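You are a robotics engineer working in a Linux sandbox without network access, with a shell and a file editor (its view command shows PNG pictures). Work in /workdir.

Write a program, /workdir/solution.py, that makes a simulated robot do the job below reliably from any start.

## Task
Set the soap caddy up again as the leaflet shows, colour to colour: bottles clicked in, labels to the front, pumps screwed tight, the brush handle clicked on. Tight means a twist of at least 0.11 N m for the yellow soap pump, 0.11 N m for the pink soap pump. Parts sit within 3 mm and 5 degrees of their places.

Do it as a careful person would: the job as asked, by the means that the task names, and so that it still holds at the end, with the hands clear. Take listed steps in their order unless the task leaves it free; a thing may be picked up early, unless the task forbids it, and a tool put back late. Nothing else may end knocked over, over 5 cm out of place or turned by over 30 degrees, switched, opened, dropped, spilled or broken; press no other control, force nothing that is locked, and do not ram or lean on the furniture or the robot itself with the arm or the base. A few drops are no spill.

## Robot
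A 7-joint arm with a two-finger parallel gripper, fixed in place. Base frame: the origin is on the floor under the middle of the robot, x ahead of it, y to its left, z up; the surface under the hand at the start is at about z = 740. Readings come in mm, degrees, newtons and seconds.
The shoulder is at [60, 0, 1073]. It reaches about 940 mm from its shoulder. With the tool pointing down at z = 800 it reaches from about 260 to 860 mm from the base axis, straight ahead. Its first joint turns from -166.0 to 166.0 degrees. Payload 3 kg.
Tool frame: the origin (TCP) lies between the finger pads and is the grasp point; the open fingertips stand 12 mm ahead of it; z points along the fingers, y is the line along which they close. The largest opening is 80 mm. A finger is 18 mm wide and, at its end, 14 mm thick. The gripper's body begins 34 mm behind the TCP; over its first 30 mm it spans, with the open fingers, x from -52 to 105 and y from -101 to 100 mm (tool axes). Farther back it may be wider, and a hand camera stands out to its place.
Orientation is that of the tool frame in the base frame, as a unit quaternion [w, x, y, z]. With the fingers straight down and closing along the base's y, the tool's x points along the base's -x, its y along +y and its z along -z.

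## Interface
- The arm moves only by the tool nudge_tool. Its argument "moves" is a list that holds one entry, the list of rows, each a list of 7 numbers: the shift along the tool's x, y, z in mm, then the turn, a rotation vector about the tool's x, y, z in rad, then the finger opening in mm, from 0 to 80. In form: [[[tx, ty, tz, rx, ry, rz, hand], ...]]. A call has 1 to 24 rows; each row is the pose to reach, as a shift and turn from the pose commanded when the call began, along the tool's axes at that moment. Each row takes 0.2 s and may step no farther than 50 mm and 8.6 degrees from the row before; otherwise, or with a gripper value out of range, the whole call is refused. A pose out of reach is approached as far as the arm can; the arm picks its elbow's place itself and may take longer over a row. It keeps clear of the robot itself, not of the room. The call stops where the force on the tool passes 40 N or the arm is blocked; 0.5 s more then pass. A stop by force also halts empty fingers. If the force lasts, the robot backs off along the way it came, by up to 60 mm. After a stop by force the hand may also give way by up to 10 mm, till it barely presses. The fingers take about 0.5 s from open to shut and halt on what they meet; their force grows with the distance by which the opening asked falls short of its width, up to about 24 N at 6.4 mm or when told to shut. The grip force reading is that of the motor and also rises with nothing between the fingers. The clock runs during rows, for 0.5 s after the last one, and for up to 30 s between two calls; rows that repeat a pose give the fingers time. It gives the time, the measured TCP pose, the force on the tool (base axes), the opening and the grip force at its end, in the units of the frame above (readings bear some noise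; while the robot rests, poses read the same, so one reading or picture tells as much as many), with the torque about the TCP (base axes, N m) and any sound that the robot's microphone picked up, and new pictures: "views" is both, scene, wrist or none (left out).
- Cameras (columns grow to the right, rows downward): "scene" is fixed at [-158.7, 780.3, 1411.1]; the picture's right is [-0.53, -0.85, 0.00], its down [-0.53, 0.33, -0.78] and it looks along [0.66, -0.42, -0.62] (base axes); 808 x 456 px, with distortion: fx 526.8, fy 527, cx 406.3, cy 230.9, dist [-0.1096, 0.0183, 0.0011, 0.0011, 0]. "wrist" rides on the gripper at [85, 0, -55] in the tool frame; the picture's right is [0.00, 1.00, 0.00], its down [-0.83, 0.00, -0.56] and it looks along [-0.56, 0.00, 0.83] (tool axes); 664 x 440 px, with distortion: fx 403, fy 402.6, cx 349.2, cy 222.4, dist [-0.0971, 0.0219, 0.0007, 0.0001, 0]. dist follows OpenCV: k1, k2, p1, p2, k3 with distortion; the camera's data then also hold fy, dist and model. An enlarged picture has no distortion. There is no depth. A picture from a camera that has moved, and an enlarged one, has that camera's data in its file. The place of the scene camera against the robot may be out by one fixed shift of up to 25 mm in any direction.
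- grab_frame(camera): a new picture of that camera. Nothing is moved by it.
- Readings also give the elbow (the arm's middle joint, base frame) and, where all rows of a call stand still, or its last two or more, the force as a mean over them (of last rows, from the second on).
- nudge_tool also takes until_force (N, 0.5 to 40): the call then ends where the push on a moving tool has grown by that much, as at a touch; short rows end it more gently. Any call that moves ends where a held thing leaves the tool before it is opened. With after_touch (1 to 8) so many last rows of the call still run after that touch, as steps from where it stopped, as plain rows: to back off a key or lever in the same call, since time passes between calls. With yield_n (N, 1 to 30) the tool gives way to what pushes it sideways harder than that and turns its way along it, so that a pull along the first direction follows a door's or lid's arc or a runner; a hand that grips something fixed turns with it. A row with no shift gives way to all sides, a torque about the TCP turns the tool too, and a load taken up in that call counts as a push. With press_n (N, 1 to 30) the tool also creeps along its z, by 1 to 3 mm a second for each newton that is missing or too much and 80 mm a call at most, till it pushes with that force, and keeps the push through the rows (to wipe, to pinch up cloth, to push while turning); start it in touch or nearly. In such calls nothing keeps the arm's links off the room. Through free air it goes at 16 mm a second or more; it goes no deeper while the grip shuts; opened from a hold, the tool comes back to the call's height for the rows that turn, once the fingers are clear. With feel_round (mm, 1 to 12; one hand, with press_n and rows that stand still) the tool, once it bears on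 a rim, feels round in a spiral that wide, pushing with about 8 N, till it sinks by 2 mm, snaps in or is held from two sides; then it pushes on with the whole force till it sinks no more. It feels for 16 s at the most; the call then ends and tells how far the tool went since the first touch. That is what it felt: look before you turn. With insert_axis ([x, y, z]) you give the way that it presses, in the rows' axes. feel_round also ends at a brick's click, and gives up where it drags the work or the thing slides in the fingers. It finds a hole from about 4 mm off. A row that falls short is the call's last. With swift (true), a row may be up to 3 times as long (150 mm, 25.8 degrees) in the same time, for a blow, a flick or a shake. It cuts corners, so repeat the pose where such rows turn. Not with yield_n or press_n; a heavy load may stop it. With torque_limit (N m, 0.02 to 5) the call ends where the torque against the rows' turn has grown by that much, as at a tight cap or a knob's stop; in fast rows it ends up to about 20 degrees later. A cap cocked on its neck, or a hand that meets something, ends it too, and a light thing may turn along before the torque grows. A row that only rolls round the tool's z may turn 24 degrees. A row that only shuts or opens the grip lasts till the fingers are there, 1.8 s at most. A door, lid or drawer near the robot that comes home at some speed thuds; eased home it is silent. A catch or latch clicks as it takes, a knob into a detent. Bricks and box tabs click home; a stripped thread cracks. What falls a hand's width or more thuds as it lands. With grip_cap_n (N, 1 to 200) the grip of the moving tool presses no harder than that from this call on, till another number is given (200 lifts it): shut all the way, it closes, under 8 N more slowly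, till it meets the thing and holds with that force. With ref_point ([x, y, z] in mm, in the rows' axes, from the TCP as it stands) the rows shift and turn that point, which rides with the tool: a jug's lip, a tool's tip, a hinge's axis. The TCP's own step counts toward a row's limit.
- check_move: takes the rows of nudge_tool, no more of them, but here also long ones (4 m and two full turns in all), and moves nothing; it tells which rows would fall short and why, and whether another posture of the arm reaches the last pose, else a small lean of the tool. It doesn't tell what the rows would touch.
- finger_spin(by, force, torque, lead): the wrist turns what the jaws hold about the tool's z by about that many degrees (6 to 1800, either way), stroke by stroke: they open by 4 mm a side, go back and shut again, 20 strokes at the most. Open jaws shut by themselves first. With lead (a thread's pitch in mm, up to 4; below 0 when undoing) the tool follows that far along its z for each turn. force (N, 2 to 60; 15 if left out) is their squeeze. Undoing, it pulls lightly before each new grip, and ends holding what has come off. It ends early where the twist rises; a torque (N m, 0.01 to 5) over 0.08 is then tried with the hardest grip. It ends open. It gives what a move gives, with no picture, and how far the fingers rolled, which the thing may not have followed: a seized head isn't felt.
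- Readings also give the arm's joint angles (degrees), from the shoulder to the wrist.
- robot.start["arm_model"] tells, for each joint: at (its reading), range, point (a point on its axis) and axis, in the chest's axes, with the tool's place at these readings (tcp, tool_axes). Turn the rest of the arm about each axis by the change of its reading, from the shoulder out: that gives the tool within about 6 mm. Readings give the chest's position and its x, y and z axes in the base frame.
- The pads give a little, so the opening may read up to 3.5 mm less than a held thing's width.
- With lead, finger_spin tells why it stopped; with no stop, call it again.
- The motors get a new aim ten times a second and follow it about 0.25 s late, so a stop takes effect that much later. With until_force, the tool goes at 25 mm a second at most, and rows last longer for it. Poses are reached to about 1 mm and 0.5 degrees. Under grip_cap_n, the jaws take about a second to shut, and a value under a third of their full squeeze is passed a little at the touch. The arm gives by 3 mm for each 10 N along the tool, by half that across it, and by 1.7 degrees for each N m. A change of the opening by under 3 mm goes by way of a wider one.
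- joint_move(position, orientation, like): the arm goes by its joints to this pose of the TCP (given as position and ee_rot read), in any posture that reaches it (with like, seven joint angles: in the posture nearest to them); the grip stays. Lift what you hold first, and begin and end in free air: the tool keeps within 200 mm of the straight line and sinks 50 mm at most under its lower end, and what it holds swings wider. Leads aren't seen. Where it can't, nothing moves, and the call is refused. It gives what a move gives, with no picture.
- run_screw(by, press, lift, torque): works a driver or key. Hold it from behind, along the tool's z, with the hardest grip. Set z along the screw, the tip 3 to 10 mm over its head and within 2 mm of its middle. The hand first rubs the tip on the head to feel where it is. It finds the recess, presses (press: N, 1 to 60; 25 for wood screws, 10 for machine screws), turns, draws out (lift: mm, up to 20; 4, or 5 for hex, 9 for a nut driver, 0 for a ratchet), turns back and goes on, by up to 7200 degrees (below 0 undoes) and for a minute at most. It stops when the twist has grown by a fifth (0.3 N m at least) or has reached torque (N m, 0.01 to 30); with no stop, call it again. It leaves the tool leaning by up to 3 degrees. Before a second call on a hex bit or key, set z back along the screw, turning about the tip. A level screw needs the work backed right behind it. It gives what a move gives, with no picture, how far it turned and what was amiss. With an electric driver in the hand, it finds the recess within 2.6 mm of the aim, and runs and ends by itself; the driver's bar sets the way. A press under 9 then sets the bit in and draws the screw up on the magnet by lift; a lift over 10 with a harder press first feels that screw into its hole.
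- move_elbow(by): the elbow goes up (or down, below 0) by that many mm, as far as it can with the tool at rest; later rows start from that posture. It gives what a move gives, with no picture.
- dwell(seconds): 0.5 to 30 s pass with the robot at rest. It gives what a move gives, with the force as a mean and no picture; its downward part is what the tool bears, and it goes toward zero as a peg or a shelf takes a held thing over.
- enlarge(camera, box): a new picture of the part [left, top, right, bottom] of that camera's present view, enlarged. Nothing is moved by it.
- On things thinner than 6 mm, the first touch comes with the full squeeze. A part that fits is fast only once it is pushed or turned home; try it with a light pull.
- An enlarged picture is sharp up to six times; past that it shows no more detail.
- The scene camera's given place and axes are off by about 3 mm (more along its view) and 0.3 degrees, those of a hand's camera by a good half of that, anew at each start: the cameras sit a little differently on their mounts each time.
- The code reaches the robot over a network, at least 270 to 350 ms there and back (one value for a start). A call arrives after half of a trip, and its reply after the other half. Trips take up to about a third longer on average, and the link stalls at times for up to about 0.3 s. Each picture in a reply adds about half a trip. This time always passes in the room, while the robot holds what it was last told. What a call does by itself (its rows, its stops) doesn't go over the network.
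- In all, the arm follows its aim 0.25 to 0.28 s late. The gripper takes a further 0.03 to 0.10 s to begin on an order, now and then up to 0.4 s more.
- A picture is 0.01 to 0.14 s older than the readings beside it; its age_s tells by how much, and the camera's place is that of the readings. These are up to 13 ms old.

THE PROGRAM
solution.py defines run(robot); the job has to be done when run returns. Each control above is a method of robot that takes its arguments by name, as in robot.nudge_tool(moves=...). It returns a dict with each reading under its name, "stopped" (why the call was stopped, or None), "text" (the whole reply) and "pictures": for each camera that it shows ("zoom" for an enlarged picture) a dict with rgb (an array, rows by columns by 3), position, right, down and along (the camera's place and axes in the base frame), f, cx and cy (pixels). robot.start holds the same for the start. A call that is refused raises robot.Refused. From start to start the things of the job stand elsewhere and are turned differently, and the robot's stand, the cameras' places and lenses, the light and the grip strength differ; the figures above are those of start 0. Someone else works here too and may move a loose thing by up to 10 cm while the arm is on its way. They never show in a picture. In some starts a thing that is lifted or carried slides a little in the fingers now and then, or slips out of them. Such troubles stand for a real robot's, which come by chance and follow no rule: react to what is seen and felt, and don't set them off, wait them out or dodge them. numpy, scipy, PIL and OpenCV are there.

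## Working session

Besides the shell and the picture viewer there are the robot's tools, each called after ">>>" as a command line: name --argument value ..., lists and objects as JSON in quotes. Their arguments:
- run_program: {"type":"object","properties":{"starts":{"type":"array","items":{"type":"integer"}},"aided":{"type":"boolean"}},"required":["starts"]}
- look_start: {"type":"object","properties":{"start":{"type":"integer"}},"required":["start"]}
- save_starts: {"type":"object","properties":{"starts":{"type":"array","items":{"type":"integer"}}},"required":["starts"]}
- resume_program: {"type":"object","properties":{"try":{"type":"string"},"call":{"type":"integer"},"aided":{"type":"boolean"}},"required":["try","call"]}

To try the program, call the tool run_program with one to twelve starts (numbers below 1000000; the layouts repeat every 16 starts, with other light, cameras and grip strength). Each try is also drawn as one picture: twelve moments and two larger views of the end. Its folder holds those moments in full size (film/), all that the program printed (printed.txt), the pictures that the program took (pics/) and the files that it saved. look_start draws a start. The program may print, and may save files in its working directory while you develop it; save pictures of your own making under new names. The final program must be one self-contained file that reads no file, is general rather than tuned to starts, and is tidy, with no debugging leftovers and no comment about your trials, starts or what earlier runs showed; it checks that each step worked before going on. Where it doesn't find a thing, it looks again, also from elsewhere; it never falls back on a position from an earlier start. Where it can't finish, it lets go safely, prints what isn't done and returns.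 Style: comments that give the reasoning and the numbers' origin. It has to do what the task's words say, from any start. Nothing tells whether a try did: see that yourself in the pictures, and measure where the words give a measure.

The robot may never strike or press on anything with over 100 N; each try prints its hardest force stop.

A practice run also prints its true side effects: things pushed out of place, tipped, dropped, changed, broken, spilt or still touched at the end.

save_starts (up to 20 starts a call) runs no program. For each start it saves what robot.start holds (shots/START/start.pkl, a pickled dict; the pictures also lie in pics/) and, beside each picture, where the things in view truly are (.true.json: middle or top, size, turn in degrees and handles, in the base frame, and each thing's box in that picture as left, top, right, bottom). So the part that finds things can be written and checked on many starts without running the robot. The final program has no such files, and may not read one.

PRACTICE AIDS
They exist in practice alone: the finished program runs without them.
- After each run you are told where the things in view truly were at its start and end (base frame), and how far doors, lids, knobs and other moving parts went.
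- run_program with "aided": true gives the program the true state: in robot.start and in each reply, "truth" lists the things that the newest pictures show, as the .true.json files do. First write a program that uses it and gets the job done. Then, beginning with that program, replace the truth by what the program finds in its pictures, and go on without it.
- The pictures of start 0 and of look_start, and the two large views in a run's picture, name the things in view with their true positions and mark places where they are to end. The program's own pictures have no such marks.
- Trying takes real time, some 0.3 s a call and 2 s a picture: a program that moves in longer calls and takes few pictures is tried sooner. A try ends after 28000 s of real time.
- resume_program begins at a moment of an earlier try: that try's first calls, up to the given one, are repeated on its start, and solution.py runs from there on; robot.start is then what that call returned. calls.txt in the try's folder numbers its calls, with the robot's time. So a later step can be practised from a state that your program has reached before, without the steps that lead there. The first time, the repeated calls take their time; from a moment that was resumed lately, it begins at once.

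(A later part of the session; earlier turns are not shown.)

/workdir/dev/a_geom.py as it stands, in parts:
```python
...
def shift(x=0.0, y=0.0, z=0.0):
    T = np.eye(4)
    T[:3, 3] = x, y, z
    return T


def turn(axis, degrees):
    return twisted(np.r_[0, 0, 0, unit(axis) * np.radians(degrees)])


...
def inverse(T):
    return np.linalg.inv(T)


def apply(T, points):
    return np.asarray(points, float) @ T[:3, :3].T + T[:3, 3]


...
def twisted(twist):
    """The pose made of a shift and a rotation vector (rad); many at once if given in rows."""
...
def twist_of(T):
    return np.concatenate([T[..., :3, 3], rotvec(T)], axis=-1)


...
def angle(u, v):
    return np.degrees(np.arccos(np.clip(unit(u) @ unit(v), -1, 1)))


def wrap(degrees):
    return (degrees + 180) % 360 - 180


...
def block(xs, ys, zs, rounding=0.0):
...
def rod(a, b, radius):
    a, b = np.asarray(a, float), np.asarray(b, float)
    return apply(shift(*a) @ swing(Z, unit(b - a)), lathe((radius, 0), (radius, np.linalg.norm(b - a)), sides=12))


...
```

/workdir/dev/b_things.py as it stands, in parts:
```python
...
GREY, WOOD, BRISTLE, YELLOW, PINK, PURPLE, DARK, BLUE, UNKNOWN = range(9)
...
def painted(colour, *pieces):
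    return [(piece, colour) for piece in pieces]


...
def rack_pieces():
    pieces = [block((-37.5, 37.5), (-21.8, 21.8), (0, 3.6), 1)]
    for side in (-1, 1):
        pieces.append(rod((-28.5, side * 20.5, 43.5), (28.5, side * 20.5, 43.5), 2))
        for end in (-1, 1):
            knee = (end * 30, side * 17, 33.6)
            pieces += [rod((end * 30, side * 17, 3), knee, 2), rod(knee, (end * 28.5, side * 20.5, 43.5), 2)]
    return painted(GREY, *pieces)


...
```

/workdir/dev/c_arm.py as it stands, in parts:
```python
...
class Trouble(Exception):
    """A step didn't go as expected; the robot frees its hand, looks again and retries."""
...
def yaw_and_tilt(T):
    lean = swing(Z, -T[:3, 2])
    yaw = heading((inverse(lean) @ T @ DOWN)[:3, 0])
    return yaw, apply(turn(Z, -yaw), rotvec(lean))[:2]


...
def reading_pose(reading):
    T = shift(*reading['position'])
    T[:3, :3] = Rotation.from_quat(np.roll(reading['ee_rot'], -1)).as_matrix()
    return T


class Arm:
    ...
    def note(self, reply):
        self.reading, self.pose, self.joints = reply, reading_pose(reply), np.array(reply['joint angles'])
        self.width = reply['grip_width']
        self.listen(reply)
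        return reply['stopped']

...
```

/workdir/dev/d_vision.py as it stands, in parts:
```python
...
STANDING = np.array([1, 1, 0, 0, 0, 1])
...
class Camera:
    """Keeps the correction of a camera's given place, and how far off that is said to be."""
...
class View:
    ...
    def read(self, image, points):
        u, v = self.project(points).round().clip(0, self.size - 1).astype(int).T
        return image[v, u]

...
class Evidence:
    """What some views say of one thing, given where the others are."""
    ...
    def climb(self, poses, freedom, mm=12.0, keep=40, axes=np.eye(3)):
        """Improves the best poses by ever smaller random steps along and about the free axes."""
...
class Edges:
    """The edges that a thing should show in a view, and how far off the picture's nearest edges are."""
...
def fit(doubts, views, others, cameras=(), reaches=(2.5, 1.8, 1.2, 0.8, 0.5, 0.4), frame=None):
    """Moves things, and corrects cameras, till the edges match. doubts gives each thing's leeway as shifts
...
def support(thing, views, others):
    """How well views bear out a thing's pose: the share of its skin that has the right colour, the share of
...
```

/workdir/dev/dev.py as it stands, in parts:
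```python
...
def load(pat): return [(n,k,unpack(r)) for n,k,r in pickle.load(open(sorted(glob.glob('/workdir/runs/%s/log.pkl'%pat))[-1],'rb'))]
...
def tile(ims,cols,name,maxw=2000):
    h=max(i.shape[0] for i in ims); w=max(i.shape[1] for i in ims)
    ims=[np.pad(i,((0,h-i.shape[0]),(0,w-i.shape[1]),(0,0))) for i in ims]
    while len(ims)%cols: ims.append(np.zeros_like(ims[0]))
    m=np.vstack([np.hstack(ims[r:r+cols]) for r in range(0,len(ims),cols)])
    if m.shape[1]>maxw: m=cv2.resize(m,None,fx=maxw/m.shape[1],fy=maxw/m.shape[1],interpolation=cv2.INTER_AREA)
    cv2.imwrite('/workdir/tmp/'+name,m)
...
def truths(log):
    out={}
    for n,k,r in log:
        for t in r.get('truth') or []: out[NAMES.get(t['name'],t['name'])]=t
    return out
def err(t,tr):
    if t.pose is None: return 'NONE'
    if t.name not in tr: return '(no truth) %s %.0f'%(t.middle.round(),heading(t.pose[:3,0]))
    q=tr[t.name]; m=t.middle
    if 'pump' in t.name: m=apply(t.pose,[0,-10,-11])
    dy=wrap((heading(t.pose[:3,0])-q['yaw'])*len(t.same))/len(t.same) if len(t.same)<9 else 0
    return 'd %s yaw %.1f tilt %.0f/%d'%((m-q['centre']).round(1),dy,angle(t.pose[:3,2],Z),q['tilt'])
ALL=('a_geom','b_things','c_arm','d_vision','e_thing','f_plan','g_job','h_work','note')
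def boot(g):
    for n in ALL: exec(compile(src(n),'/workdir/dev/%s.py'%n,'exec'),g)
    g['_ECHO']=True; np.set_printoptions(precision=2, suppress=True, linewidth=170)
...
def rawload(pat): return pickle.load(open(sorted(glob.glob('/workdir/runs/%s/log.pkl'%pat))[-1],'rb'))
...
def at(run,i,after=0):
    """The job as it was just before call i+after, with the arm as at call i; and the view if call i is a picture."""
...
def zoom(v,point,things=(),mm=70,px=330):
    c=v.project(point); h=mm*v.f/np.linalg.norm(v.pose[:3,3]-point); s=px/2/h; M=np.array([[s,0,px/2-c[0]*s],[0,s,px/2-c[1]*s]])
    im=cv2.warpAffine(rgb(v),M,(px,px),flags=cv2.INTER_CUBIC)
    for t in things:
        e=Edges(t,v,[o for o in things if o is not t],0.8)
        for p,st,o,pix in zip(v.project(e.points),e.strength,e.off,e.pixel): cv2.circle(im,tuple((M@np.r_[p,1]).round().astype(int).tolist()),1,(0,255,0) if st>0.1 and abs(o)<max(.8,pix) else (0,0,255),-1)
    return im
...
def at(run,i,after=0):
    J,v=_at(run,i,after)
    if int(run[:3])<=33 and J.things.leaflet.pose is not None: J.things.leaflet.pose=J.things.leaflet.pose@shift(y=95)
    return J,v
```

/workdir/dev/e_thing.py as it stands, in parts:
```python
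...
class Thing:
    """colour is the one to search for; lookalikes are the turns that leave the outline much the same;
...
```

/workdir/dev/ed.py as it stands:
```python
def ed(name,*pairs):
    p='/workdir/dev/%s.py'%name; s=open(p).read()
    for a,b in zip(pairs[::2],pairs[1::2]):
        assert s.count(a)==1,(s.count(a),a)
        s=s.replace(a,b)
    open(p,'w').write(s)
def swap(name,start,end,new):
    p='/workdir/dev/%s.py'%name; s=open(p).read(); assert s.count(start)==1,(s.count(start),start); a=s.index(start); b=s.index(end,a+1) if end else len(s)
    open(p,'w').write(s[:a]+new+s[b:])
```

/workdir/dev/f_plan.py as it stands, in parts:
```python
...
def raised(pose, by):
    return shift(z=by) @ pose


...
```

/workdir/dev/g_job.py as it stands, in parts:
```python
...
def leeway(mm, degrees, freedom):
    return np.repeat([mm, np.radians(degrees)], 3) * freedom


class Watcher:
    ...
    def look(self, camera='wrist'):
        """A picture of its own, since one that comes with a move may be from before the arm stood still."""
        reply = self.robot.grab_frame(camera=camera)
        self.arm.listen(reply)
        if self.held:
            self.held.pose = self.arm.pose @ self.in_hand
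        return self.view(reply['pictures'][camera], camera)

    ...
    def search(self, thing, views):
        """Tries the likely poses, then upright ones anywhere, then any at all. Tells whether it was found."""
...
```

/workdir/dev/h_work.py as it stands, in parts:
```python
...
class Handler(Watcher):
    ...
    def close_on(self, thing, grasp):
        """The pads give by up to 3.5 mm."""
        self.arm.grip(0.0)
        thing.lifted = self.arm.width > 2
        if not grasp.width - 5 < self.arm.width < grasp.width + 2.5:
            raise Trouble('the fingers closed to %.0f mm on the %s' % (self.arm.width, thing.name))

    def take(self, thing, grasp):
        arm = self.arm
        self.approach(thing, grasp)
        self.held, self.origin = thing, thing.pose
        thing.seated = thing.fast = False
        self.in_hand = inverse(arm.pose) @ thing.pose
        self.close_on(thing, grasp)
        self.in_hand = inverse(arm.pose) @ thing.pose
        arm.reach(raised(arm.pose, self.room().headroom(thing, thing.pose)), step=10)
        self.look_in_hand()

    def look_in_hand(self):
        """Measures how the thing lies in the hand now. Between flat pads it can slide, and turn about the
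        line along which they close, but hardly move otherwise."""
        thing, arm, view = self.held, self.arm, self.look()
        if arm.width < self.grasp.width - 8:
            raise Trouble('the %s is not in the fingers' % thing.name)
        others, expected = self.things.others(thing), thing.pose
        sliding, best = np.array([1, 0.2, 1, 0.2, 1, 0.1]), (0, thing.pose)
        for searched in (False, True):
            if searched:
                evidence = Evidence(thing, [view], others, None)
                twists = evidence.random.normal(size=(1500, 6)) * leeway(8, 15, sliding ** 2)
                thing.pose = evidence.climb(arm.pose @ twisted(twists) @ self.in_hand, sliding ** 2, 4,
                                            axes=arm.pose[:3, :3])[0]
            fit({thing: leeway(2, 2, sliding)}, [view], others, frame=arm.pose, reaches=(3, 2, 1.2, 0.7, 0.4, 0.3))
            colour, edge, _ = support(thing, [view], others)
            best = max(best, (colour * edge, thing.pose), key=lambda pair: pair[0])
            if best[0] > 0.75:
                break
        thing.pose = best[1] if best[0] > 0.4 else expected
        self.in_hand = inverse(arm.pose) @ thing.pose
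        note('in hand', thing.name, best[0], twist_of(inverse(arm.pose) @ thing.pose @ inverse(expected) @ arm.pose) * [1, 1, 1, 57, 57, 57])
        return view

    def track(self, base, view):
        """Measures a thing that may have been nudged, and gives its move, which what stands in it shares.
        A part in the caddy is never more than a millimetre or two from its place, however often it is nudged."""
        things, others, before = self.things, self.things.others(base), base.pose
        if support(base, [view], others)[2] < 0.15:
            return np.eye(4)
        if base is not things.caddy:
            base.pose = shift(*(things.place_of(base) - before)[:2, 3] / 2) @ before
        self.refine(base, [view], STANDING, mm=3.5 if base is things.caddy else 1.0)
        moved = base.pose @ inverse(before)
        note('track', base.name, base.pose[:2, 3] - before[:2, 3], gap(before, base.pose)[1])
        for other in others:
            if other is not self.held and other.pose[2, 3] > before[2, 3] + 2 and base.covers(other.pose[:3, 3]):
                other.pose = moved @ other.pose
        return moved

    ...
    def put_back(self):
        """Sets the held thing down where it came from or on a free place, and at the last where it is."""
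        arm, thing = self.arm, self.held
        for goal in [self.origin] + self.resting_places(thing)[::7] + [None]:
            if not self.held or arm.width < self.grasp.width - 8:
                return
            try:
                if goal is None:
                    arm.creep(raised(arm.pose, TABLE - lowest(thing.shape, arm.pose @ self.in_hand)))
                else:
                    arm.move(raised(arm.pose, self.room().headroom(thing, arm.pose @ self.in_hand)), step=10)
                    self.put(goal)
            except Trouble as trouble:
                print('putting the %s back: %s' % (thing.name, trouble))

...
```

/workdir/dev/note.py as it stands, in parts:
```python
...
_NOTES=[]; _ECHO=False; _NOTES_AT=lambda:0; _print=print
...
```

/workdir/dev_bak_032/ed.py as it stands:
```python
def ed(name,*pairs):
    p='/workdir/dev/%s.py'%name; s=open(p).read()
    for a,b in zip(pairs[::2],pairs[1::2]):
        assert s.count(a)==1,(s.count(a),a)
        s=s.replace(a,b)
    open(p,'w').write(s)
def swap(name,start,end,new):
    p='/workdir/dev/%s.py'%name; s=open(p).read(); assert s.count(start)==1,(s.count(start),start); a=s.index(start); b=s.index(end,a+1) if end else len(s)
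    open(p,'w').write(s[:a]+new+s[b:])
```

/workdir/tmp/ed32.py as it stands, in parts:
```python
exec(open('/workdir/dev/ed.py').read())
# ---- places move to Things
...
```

View /workdir/tmp/a.png

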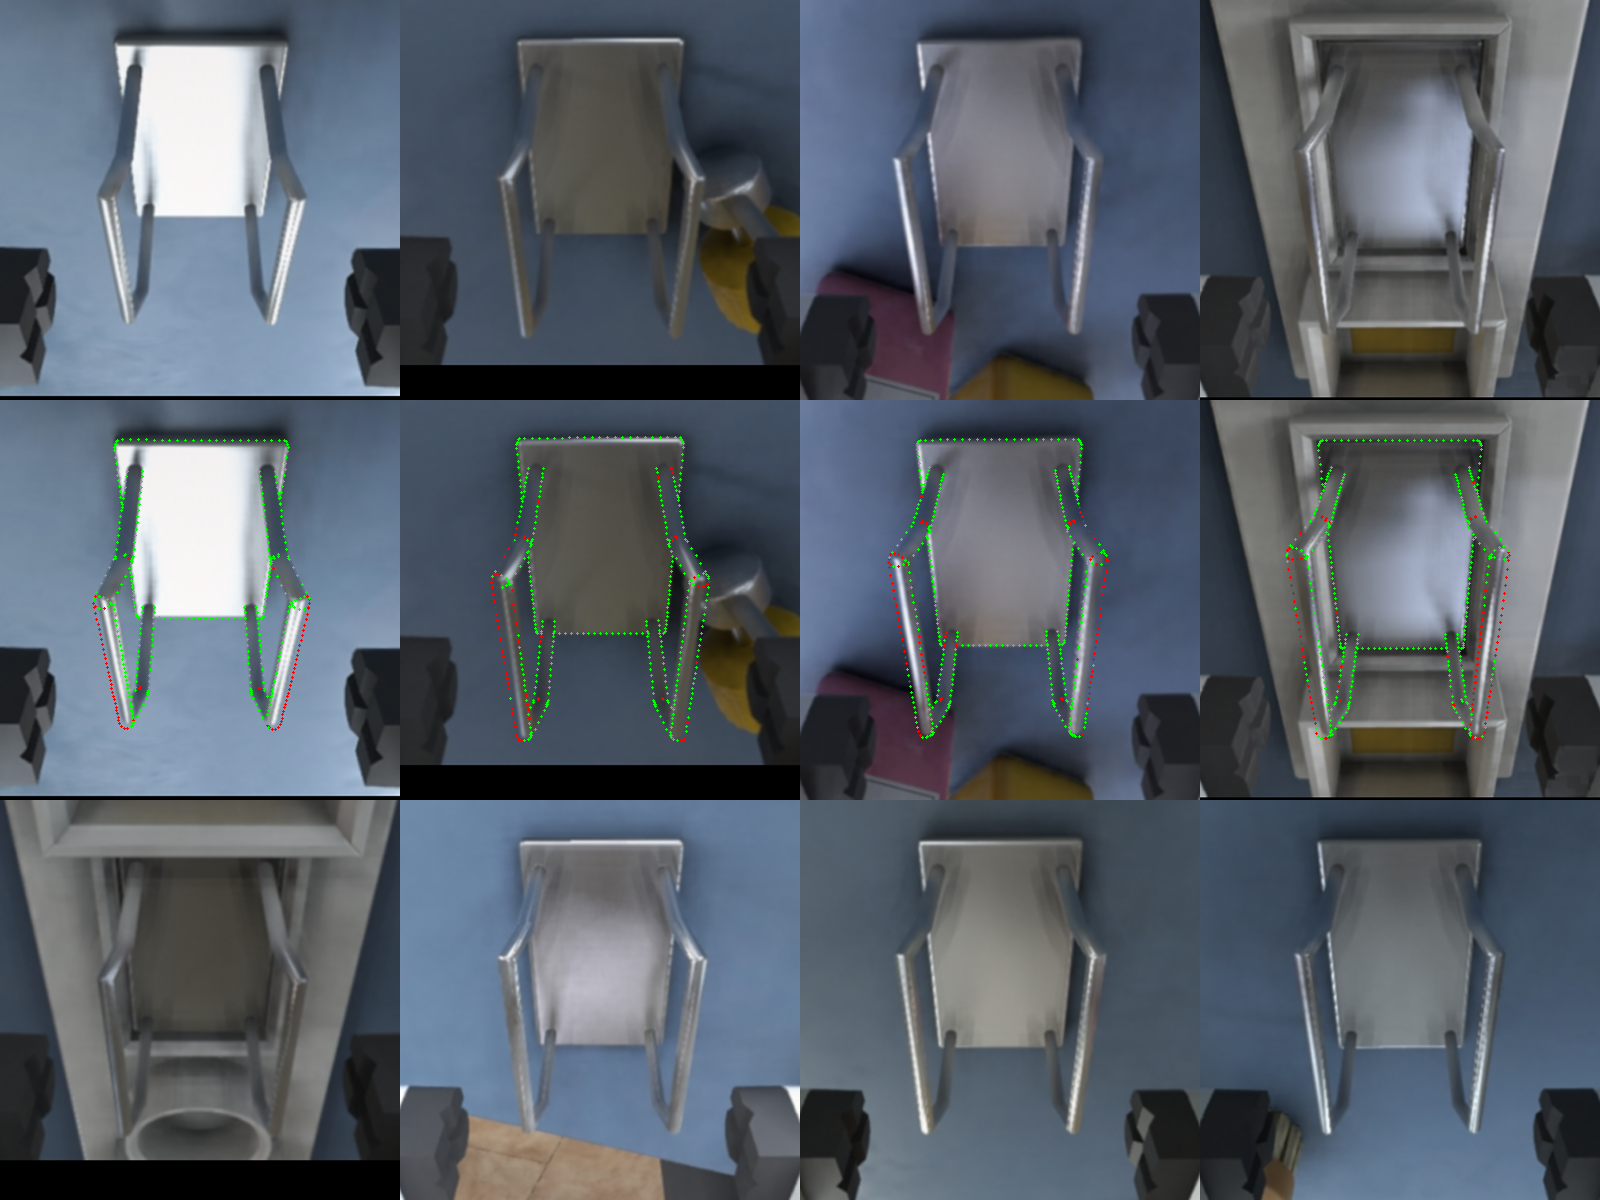

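```bash
cd /workdir; export OMP_NUM_THREADS=1 OPENBLAS_NUM_THREADS=1; cat > tmp/t31.py <<'E'
exec(open('/workdir/dev/dev.py').read()); boot(globals())
data=[d for d in pickle.load(open('/workdir/tmp/rackviews.pkl','rb')) if d[5]<770]
V=[]
for run,i,*_ in data[::2]:
    J,v=at(run,i,1); t=J.by['rack']; c=Camera(1,1); c.correction=v.camera.correction.copy(); v.camera=c
    V.append((v,t.pose.copy(),[type('O',(),dict(shape=o.shape,pose=o.pose.copy()))() for o in J.things.others(t) if np.linalg.norm(o.middle-t.middle)<200]))
_print(len(V))
def pieces(p):
    out=[block((-p['px'],p['px']),(-p['py'],p['py']),(0,p['pz']),1)]
    for side in(-1,1):
        out.append(rod((-p['bx'],side*p['by'],p['bz']),(p['bx'],side*p['by'],p['bz']),p['br']))
        for end in(-1,1):
            knee=(end*p['lx'],side*p['ly'],p['kz'])
            out+=[rod((end*p['lx'],side*p['ly'],3),knee,p['r']),rod(knee,(end*p['bx'],side*p['by'],p['bz']),p['r'])]
    return painted(GREY,*out)
def score(p):
    t=Thing('rack',pieces(p),GREY,spacing=2); s=n=0
    for v,pose,others in V:
        t.pose=pose; fit({t:leeway(1,1,STANDING)},[v],others,reaches=(0.8,0.5))
        e=Edges(t,v,others,0.8); w=e.length*e.rim; s+=w@(np.minimum(e.strength*3,1)*np.exp(-(e.off/0.4)**2/2)); n+=w.sum()
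    return s/n
p=dict(px=37.5,py=21.8,pz=3.6,bx=28.5,by=20.5,bz=43.5,br=2,lx=30,ly=17,kz=33.6,r=2); best=score(p); _print(best)
for step in (0.5,0.3,0.2):
    for k in ('by','bz','br','bx','ly','lx','kz','r','py','px','pz'):
        for d in (step,-step):
            moved=False
            while True:
                q=dict(p); q[k]=round(q[k]+d*(2 if k in('kz','bx') else 0.5 if k in('r','br') else 1),2); s=score(q)
                if s>best+0.001: p,best,moved=q,s,True
                else: break
            if moved: break
    _print(round(best,3),p)
E
timeout 570 python tmp/t31.py
```

```text
28
0.6953279154329013
0.796 {'px': 38.0, 'py': 21.8, 'pz': 3.6, 'bx': 28.5, 'by': 20.0, 'bz': 42.5, 'br': 1.75, 'lx': 30, 'ly': 17, 'kz': 34.6, 'r': 2}
0.8 {'px': 38.0, 'py': 21.8, 'pz': 3.6, 'bx': 28.5, 'by': 20.0, 'bz': 42.2, 'br': 1.75, 'lx': 30, 'ly': 17, 'kz': 34.6, 'r': 2}
0.802 {'px': 38.0, 'py': 21.8, 'pz': 3.6, 'bx': 28.1, 'by': 20.0, 'bz': 42.2, 'br': 1.85, 'lx': 30, 'ly': 17, 'kz': 34.6, 'r': 2}
```

```bash
cd /workdir; export OMP_NUM_THREADS=1 OPENBLAS_NUM_THREADS=1; python - <<'E'
exec(open('/workdir/dev/ed.py').read())
ed('b_things','''block((-37.5, 37.5), (-21.8, 21.8), (0, 3.6), 1)''','''block((-38, 38), (-21.8, 21.8), (0, 3.6), 1)''',
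'''rod((-28.5, side * 20.5, 43.5), (28.5, side * 20.5, 43.5), 2)''','''rod((-28.2, side * 20, 42.3), (28.2, side * 20, 42.3), 1.8)''',
'''side * 17, 33.6)''','''side * 17, 34.6)''','''(end * 28.5, side * 20.5, 43.5), 2)]''','''(end * 28.2, side * 20, 42.3), 2)]''')
E
cat > tmp/t32.py <<'E'
exec(open('/workdir/dev/dev.py').read()); boot(globals())
cases=[]
for d in sorted(glob.glob('/workdir/runs/03[2-9]_start*')):
    run=os.path.basename(d); log=rawload(run); st=pickle.load(open(d+'/states.pkl','rb')); first=None; pose=None
    for i in range(1,len(log)-1):
        r=log[i][2]
        if 'position' in r: pose=reading_pose(r)
        h=st[i]['held']
        if not h: first=None; continue
        tr=truths([log[i]])
        if h not in tr: continue
        q=tr[h]; now=apply(inverse(pose),q['centre']),wrap(q['yaw']-yaw_and_tilt(pose)[0]),q['tilt']
        if first is None: first=now; last=now
        if log[i][0]=='grab_frame' and (np.linalg.norm(now[0]-last[0])>4 or abs(now[2]-last[2])>4 or abs(wrap(now[1]-last[1]))>4) and np.linalg.norm(now[0]-first[0])<45:
            _print(run,i,h,'shift',(now[0]-last[0]).round(),'yaw %d tilt %d'%(wrap(now[1]-last[1]),now[2]),'tool lean %d'%angle(pose[:3,2],-Z)); last=now; cases.append((run,i))
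pickle.dump(cases,open('/workdir/tmp/slides.pkl','wb'))
E
python tmp/t32.py
```

```text
032_start4 84 sponge shift [ 0. -0.  6.] yaw 0 tilt 0 tool lean 0
032_start7 249 yellow pump shift [-0.  1. -1.] yaw 15 tilt 1 tool lean 70
033_start32 254 pink pump shift [-0.  2.  0.] yaw -10 tilt 1 tool lean 0
033_start34 104 rack shift [-1. -0.  0.] yaw 0 tilt 5 tool lean 24
033_start35 121 brush head shift [ 0.  0. -0.] yaw 0 tilt 13 tool lean 8
033_start42 287 pink bottle shift [ 0.  0. -0.] yaw 124 tilt 90 tool lean 10
033_start42 293 pink bottle shift [ 0. -1.  0.] yaw 2 tilt 1 tool lean 80
033_start47 168 pink bottle shift [-0. -0.  0.] yaw 0 tilt 9 tool lean 8
034_start49 89 sponge shift [-1.  1.  5.] yaw 0 tilt 2 tool lean 1
034_start49 176 brush head shift [ 0. -0. -0.] yaw -4 tilt 1 tool lean 0
034_start49 268 yellow bottle shift [ 0. -0.  0.] yaw -158 tilt 90 tool lean 9
034_start49 273 yellow bottle shift [-1. -1.  0.] yaw -1 tilt 3 tool lean 82
034_start49 345 yellow pump shift [-1.  0.  5.] yaw 0 tilt 1 tool lean 0
034_start49 435 pink pump shift [0. 2. 0.] yaw -10 tilt 1 tool lean 0
034_start55 181 yellow pump shift [-1. -0. -1.] yaw 16 tilt 1 tool lean 80
035_start64 107 sponge shift [-0.  1.  5.] yaw 0 tilt 1 tool lean 0
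035_start66 204 yellow bottle shift [-0.  0. -0.] yaw 0 tilt 0 tool lean 44
035_start67 142 sponge shift [ 1.  0. -0.] yaw 0 tilt 1 tool lean 9
035_start69 57 rack shift [-10.   0.   8.] yaw 0 tilt 0 tool lean 32
035_start69 62 rack shift [ 0.  1. -0.] yaw 0 tilt 12 tool lean 44
035_start69 118 sponge shift [-0. -0.  5.] yaw 0 tilt 0 tool lean 0
035_start76 116 sponge shift [ 1. -0.  1.] yaw 0 tilt 1 tool lean 69
```

```bash
cd /workdir; export OMP_NUM_THREADS=1 OPENBLAS_NUM_THREADS=1; python - <<'E'
exec(open('/workdir/dev/ed.py').read())
swap('h_work','    def look_in_hand(self):','    def track(','''    def look_in_hand(self):
        """Measures how the thing lies in the hand now. Between flat pads it can slide, and turn about the
        line along which they close, but hardly move otherwise. If it isn't plainly where it was, it is sought
        by its colours, and lower down and swung over, where its weight would take it."""
        thing, arm, view = self.held, self.arm, self.look()
        if not self.gripping():
            raise Trouble('the %s is not in the fingers' % thing.name)
        others, expected, sliding = self.things.others(thing), thing.pose, np.array([1, 0.2, 1, 0.2, 1, 0.1])

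        def fitted(pose):
            thing.pose = pose
            fit({thing: leeway(2, 2, sliding)}, [view], others, frame=arm.pose, reaches=(3, 2, 1.2, 0.7, 0.4, 0.3))
            return np.prod(support(thing, [view], others)[:2]), thing.pose

        quality, pose = fitted(expected)
        if quality < 0.8:
            evidence = Evidence(thing, [view], others, None)
            twists = evidence.random.normal(size=(1500, 6)) * leeway(8, 15, sliding ** 2)
            guesses = [evidence.climb(arm.pose @ twisted(twists) @ self.in_hand, sliding ** 2, 4, axes=arm.pose[:3, :3])[0]]
            guesses += [raised(arm.pose @ turn(Y, by) @ self.in_hand, -down)
                        for by in (0, 9, -9, 18, -18) for down in (0, 5, 10, 15)]
            quality, pose = max([(quality + 0.04, pose), *map(fitted, guesses)], key=lambda pair: pair[0])
        thing.pose = pose if quality > 0.4 else expected
        self.in_hand = inverse(arm.pose) @ thing.pose
        note('in hand', thing.name, quality, twist_of(inverse(arm.pose) @ thing.pose @ inverse(expected) @ arm.pose) * [1, 1, 1, 57, 57, 57])
        return view

    def gripping(self):
        return self.arm.width > max(2, self.grasp.width - 8)

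''')
ed('h_work','''            if not self.held or arm.width < self.grasp.width - 8:''','''            if not self.held or not self.gripping():''')
E
cat > tmp/t33.py <<'E'
exec(open('/workdir/dev/dev.py').read()); boot(globals()); _ECHO=False
res=collections.defaultdict(list)
for d in sys.argv[2:]:
    run=os.path.basename(d); log=rawload(run); st=pickle.load(open(d+'/states.pkl','rb')); prev=None
    for i in range(30,len(log)-1):
        h=st[i]['held']
        if not h: prev=None
        if not(h and log[i][0]=='grab_frame' and h in truths([log[i]]) and re.search(sys.argv[1],h)): continue
        J,v=at(run,i); J.look=lambda:v; t=J.held
        if prev is not None: J.in_hand=prev; t.pose=J.arm.pose@prev
        try: J.look_in_hand()
        except Trouble: continue
        prev=J.in_hand
        q=truths([log[i]])[h]; m=apply(t.pose,[0,-10,-11]) if 'pump' in h else t.middle
        e=np.linalg.norm(m-q['centre']); de=abs(angle(t.pose[:3,2],Z)-q['tilt']); Q=float(_NOTES[-1].split('in hand')[1].split()[len(h.split())])
        res[h.split()[-1]].append((Q,e,de))
        if e>3.5 or de>3.5 or Q<0.72: _print(run,i,h,Q,err(t,truths([log[i]])))
for k,a in res.items(): a=np.array(a); _print(k,len(a),'Q',np.percentile(a[:,0],[0,10,50]),'err',np.percentile(a[:,1],[50,90,100]),'tilt',np.percentile(a[:,2],[50,90,100]))
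E
(timeout 570 python tmp/t33.py . runs/033_start* > tmp/o1.txt 2>&1 & timeout 570 python tmp/t33.py . runs/03[45]_start* > tmp/o2.txt 2>&1; wait); cat tmp/o1.txt tmp/o2.txt
```

```text
033_start32 525 brush handle 0.85 d [-1.8 -1.2 -5. ] yaw 0.0 tilt 0/1
033_start34 419 brush handle 0.79 d [ -0.2  -0.2 -12.6] yaw 0.0 tilt 4/0
033_start34 423 brush handle 0.83 d [ -7.8  -3.2 -20.3] yaw 0.0 tilt 5/1
033_start35 108 brush head 0.67 d [-8.2  2.4 -8. ] yaw 0.0 tilt 5/1
033_start35 114 brush head 0.73 d [-6.9 -2.  -3.4] yaw 0.0 tilt 7/5
033_start35 118 brush head 0.81 d [-4.9 -2.4 -2.4] yaw 0.0 tilt 2/3
033_start35 121 brush head 0.89 d [-0.1 -0.6  0.6] yaw 0.0 tilt 8/13
033_start40 130 yellow bottle 0.95 d [-2.4  1.8 -2.5] yaw -0.2 tilt 0/0
033_start42 293 pink bottle 0.88 d [ 0.3  2.2 -4.4] yaw -0.1 tilt 1/1
033_start46 177 yellow pump 0.84 d [-3.2  1.5  0.8] yaw 0.1 tilt 9/0
033_start47 161 pink bottle 0.7 d [ 4.  -2.7 -1. ] yaw 0.8 tilt 5/1
033_start47 168 pink bottle 0.76 d [ 3.3 -2.9 -1.5] yaw -0.1 tilt 4/9
033_start47 175 pink bottle 0.75 d [ 3.  -2.7 -1.9] yaw 0.6 tilt 5/8
033_start47 182 pink bottle 0.75 d [ 2.9 -1.6 -2.9] yaw 0.5 tilt 3/5
rack 20 Q [0.82 0.85 0.92] err [1.76 2.31 2.93] tilt [0.33 0.79 0.95]
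sponge 20 Q [0.93 0.94 0.96] err [1.32 2.4  3.01] tilt [0.54 0.91 0.94]
head 24 Q [0.67 0.79 0.83] err [ 1.27  4.85 11.75] tilt [0.55 2.97 4.63]
bottle 46 Q [0.7  0.83 0.94] err [2.   4.12 4.94] tilt [0.65 1.62 4.57]
pump 51 Q [0.76 0.8  0.84] err [1.11 1.78 3.59] tilt [0.68 0.95 8.67]
handle 20 Q [0.77 0.79 0.81] err [ 1.28  6.15 21.99] tilt [0.71 1.22 3.54]
034_start49 83 sponge 0.78 d [ 2.6 -1.1 -3.1] yaw -0.2 tilt 1/3
034_start49 193 yellow bottle 0.93 d [ 3.8  1.6 -2.7] yaw 0.4 tilt 0/0
034_start49 273 yellow bottle 0.84 d [ 1.  -1.1 -3.5] yaw 0.2 tilt 1/3
034_start52 495 brush handle 0.87 d [ -4.5  -1.9 -10.9] yaw 0.0 tilt 3/1
034_start52 500 brush handle 0.74 d [ -6.8  -5.6 -26. ] yaw 0.0 tilt 9/1
034_start55 173 yellow pump 0.71 d [ 0.7 -0.8 -0.1] yaw -1.1 tilt 100/100
034_start57 380 brush handle 0.94 d [ -1.1  -0.6 -10.8] yaw 0.0 tilt 0/0
034_start57 385 brush handle 0.84 d [-2.1 -1.2 -8.4] yaw 0.0 tilt 2/1
035_start66 60 rack 0.69 d [ 1.8 -2.3 -0.9] yaw 0.4 tilt 1/0
035_start67 201 yellow bottle 0.92 d [ 2.4  2.4 -4.7] yaw 0.1 tilt 1/1
035_start76 79 sponge 0.81 d [0.6 2.2 0.3] yaw -0.4 tilt 8/2
rack 26 Q [0.69 0.81 0.9 ] err [1.68 2.82 3.17] tilt [0.33 1.22 1.83]
sponge 36 Q [0.78 0.89 0.95] err [1.49 2.7  4.2 ] tilt [0.69 0.94 5.97]
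head 30 Q [0.75 0.8  0.82] err [1.19 2.   2.74] tilt [0.58 0.83 1.03]
bottle 57 Q [0.84 0.91 0.95] err [1.8  3.18 5.84] tilt [0.6  1.19 2.51]
pump 50 Q [0.71 0.8  0.84] err [1.17 1.87 2.18] tilt [0.67 0.89 1.07]
handle 14 Q [0.74 0.79 0.82] err [ 1.91 11.59 27.47] tilt [0.67 1.94 7.52]
```

```bash
cd /workdir; export OMP_NUM_THREADS=1 OPENBLAS_NUM_THREADS=1; cat > tmp/t34.py <<'E'
exec(open('/workdir/dev/dev.py').read()); boot(globals()); _ECHO=False
a=[];b=[]
for arg in sys.argv[1:]:
    run,i=arg.split(':'); i=int(i); J,v=at(run,i); t=J.held; e=t.pose; others=J.things.others(t)
    fit({t: leeway(2, 2, np.array([1,.2,1,.2,1,.1]))}, [v], others, frame=J.arm.pose, reaches=(3, 2, 1.2, 0.7, 0.4, 0.3))
    _print(arg,'first',np.round(support(t,[v],others),2),err(t,truths([J.log[i]])))
    c=t.middle; a.append(zoom(v,c,[t],mm=60,px=330)); b.append(zoom(v,c,[],mm=60,px=330))
    t.pose=e; J.look=lambda:v; J.look_in_hand(); _print('      then',np.round(support(t,[v],others),2),err(t,truths([J.log[i]])))
tile(a+b,len(a),'a.png')
E
python tmp/t34.py 033_start34:419 034_start57:380 033_start35:108 033_start47:161 033_start46:177 035_start69:57
```

```text
033_start34:419 first [0.86 0.87 0.77] d [ 1.  -0.2  0.5] yaw 0.0 tilt 1/0
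      then [0.89 0.89 0.89] d [ -0.2  -0.2 -12.6] yaw 0.0 tilt 4/0
034_start57:380 first [0.94 0.74 0.67] d [-0.6 -0.7 -0.6] yaw 0.0 tilt 1/0
      then [0.94 1.   0.79] d [ -1.1  -0.6 -10.8] yaw 0.0 tilt 0/0
033_start35:108 first [0.89 0.52 0.92] d [1.3 0.6 1. ] yaw 0.0 tilt 0/1
      then [0.99 0.67 0.98] d [-8.2  2.4 -8. ] yaw 0.0 tilt 5/1
033_start47:161 first [0.97 0.52 0.74] d [ 0.6 -0.8  1.1] yaw 0.8 tilt 1/1
      then [0.98 0.72 0.75] d [ 4.  -2.7 -1. ] yaw 0.8 tilt 5/1
033_start46:177 first [0.81 0.98 0.58] d [ 0.  -0.1  0.3] yaw 0.4 tilt 1/0
      then [0.87 0.96 0.57] d [-3.2  1.5  0.8] yaw 0.1 tilt 9/0
035_start69:57 first [0.83 0.69 0.96] d [-2.2  1.1  7.6] yaw -0.0 tilt 1/0
      then [0.94 0.96 0.97] d [ 2.  -0.5 -1.3] yaw -0.3 tilt 0/0
```

View /workdir/tmp/a.png

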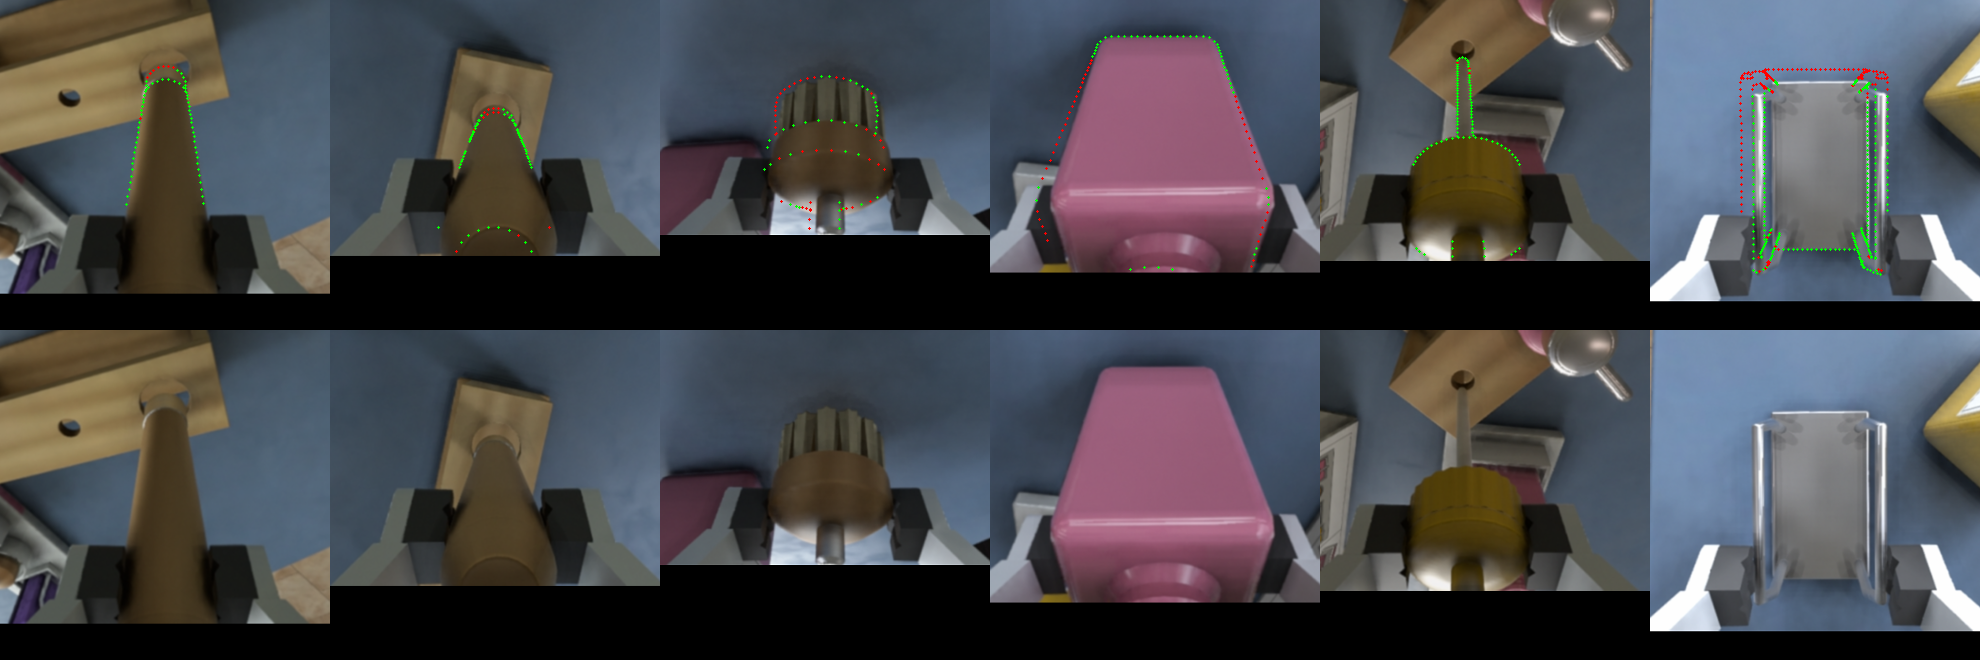

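```bash
cd /workdir; export OMP_NUM_THREADS=1 OPENBLAS_NUM_THREADS=1; python - <<'E'
exec(open('/workdir/dev/ed.py').read())
swap('h_work','    def look_in_hand(self):','    def gripping(','''    def look_in_hand(self):
        """Measures how the thing lies in the hand now. Between flat pads it can slide, and turn about the
        line along which they close, but hardly move otherwise. If it is plainly not where it was, it is sought
        by its colours, and lower down and swung over, where its weight would take it. One picture tells
        little of distance, so such a pose has to fit much better to be believed."""
        thing, arm, view = self.held, self.arm, self.look()
        if not self.gripping():
            raise Trouble('the %s is not in the fingers' % thing.name)
        others, expected, sliding = self.things.others(thing), thing.pose, np.array([1, 0.5, 1, 0.2, 1, 0.2])

        def fitted(pose):
            thing.pose = pose
            fit({thing: leeway(2, 2, sliding)}, [view], others, frame=arm.pose, reaches=(3, 2, 1.2, 0.7, 0.4, 0.3))
            return np.prod(support(thing, [view], others)[:2]), thing.pose

        quality, pose = fitted(expected)
        note('first', quality)
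        if quality < 0.64:
            evidence, free = Evidence(thing, [view], others, None), np.floor(sliding)
            twists = evidence.random.normal(size=(1500, 6)) * leeway(8, 15, free)
            guesses = [evidence.climb(arm.pose @ twisted(twists) @ self.in_hand, free, 4, axes=arm.pose[:3, :3])[0]]
            guesses += [raised(arm.pose @ turn(Y, by) @ self.in_hand, -down)
                        for by in (0, 9, -9, 18, -18) for down in (0, 5, 10, 15)]
            kept = max(quality, 0.45) + 0.2, pose if quality > 0.4 else expected
            pose = max([kept, *map(fitted, guesses)], key=lambda pair: pair[0])[1]
        thing.pose, self.in_hand = pose, inverse(arm.pose) @ pose
        note('in hand', thing.name, quality, twist_of(inverse(arm.pose) @ thing.pose @ inverse(expected) @ arm.pose) * [1, 1, 1, 57, 57, 57])
        return view

''')
ed('h_work','''        self.close_on(thing, grasp)
        self.in_hand = inverse(arm.pose) @ thing.pose
''','''        self.close_on(thing, grasp)
        lying = inverse(arm.pose) @ thing.pose     # the pads have pushed it into their middle
        self.in_hand = shift(y=-(lying @ grasp.pose)[1, 3]) @ lying
''')
s=open('tmp/t33.py').read()
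s=s.replace("        if prev is not None: J.in_hand=prev; t.pose=J.arm.pose@prev\n","        if prev is None: prev=shift(y=-(J.in_hand@J.grasp.pose)[1,3])@J.in_hand\n        J.in_hand=prev; t.pose=J.arm.pose@prev\n")
open('tmp/t33.py','w').write(s)
E
(timeout 570 python tmp/t33.py . runs/033_start* > tmp/o1.txt 2>&1 & timeout 570 python tmp/t33.py . runs/03[45]_start* > tmp/o2.txt 2>&1; wait); cat tmp/o1.txt tmp/o2.txt
```

```text
033_start35 121 brush head 0.65 d [ 1.1 -0.7  1.1] yaw 0.0 tilt 2/13
033_start35 125 brush head 0.65 d [ 1.3 -1.5  1.6] yaw 0.0 tilt 4/15
033_start40 130 yellow bottle 0.94 d [-2.4  1.8 -2.5] yaw -0.1 tilt 0/0
rack 20 Q [0.78 0.85 0.92] err [1.75 2.37 2.93] tilt [0.27 0.69 0.94]
sponge 20 Q [0.92 0.95 0.96] err [1.44 2.34 3.13] tilt [0.59 0.87 0.91]
head 24 Q [0.65 0.76 0.82] err [1.35 1.98 2.56] tilt [ 0.56  2.45 11.37]
bottle 46 Q [0.81 0.91 0.95] err [1.91 2.67 3.83] tilt [0.62 1.06 1.43]
pump 51 Q [0.74 0.79 0.84] err [1.17 1.8  2.33] tilt [0.62 0.89 1.07]
handle 20 Q [0.72 0.77 0.8 ] err [1.29 1.82 2.46] tilt [0.67 0.9  0.91]
034_start49 193 yellow bottle 0.93 d [ 3.7  1.6 -2.6] yaw 0.3 tilt 0/0
034_start55 173 yellow pump 0.67 d [ 1.3 -0.9  0.2] yaw -0.6 tilt 99/100
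034_start57 380 brush handle 0.69 d [-0.7 -0.9 -0.6] yaw 0.0 tilt 1/0
034_start60 102 brush head 0.71 d [-0.2  0.6  0.6] yaw 0.0 tilt 0/0
035_start66 60 rack 0.65 d [ 1.7 -2.3 -0.9] yaw 0.4 tilt 1/0
035_start69 57 rack 0.56 d [ 2.  -0.4 -1.3] yaw -0.1 tilt 0/0
rack 26 Q [0.56 0.81 0.9 ] err [1.8  2.98 3.42] tilt [0.37 1.22 1.74]
sponge 36 Q [0.77 0.9  0.96] err [1.64 2.7  3.11] tilt [0.63 0.89 2.4 ]
head 30 Q [0.71 0.77 0.81] err [1.17 2.01 2.88] tilt [0.53 0.83 0.91]
bottle 57 Q [0.83 0.92 0.95] err [1.76 2.97 4.85] tilt [0.61 1.2  2.61]
pump 50 Q [0.67 0.77 0.84] err [1.31 1.98 2.12] tilt [0.65 0.92 1.06]
handle 14 Q [0.69 0.75 0.82] err [1.86 2.45 2.53] tilt [0.48 1.27 1.58]
```

```bash
cd /workdir; wc -l dev/*.py; cat dev/build.sh dev/buildi.sh; cat dev/ed.py
```

```text
   224 dev/a_geom.py
    82 dev/b_things.py
   262 dev/c_arm.py
   355 dev/d_vision.py
    93 dev/dev.py
    81 dev/devfit.py
    12 dev/devjob.py
    27 dev/e1.py
    11 dev/e10.py
    24 dev/e11.py
     8 dev/e12.py
    28 dev/e13.py
    13 dev/e14.py
    25 dev/e15.py
    14 dev/e16.py
    22 dev/e2.py
    33 dev/e3.py
    27 dev/e4.py
    26 dev/e5.py
    27 dev/e6.py
    10 dev/e7.py
     8 dev/e8.py
    20 dev/e9.py
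   128 dev/e_thing.py
     9 dev/ed.py
     7 dev/f1.py
    13 dev/f2.py
     8 dev/f3.py
    19 dev/f4.py
    16 dev/f5.py
   165 dev/f_plan.py
   312 dev/g_job.py
   533 dev/h_work.py
    15 dev/inject.py
    63 dev/lib0.py
    17 dev/lib1.py
    11 dev/note.py
    18 dev/ortho.py
    31 dev/rec.py
    23 dev/replay.py
    15 dev/s1.py
    30 dev/shapes_dev.py
    12 dev/x1.py
    15 dev/x2.py
    14 dev/x3.py
  2906 total
cd /workdir/dev; cat a_geom.py b_things.py c_arm.py d_vision.py e_thing.py f_plan.py g_job.py h_work.py note.py rec.py > ../solution.py; python -m pyflakes ../solution.py 2>/dev/null; python -c "compile(open('../solution.py').read(),'s','exec')"
cd /workdir/dev; bash build.sh; echo "_WHICH=$1" >> ../solution.py; cat inject.py >> ../solution.py
def ed(name,*pairs):
    p='/workdir/dev/%s.py'%name; s=open(p).read()
    for a,b in zip(pairs[::2],pairs[1::2]):
        assert s.count(a)==1,(s.count(a),a)
        s=s.replace(a,b)
    open(p,'w').write(s)
def swap(name,start,end,new):
    p='/workdir/dev/%s.py'%name; s=open(p).read(); assert s.count(start)==1,(s.count(start),start); a=s.index(start); b=s.index(end,a+1) if end else len(s)
    open(p,'w').write(s[:a]+new+s[b:])
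```

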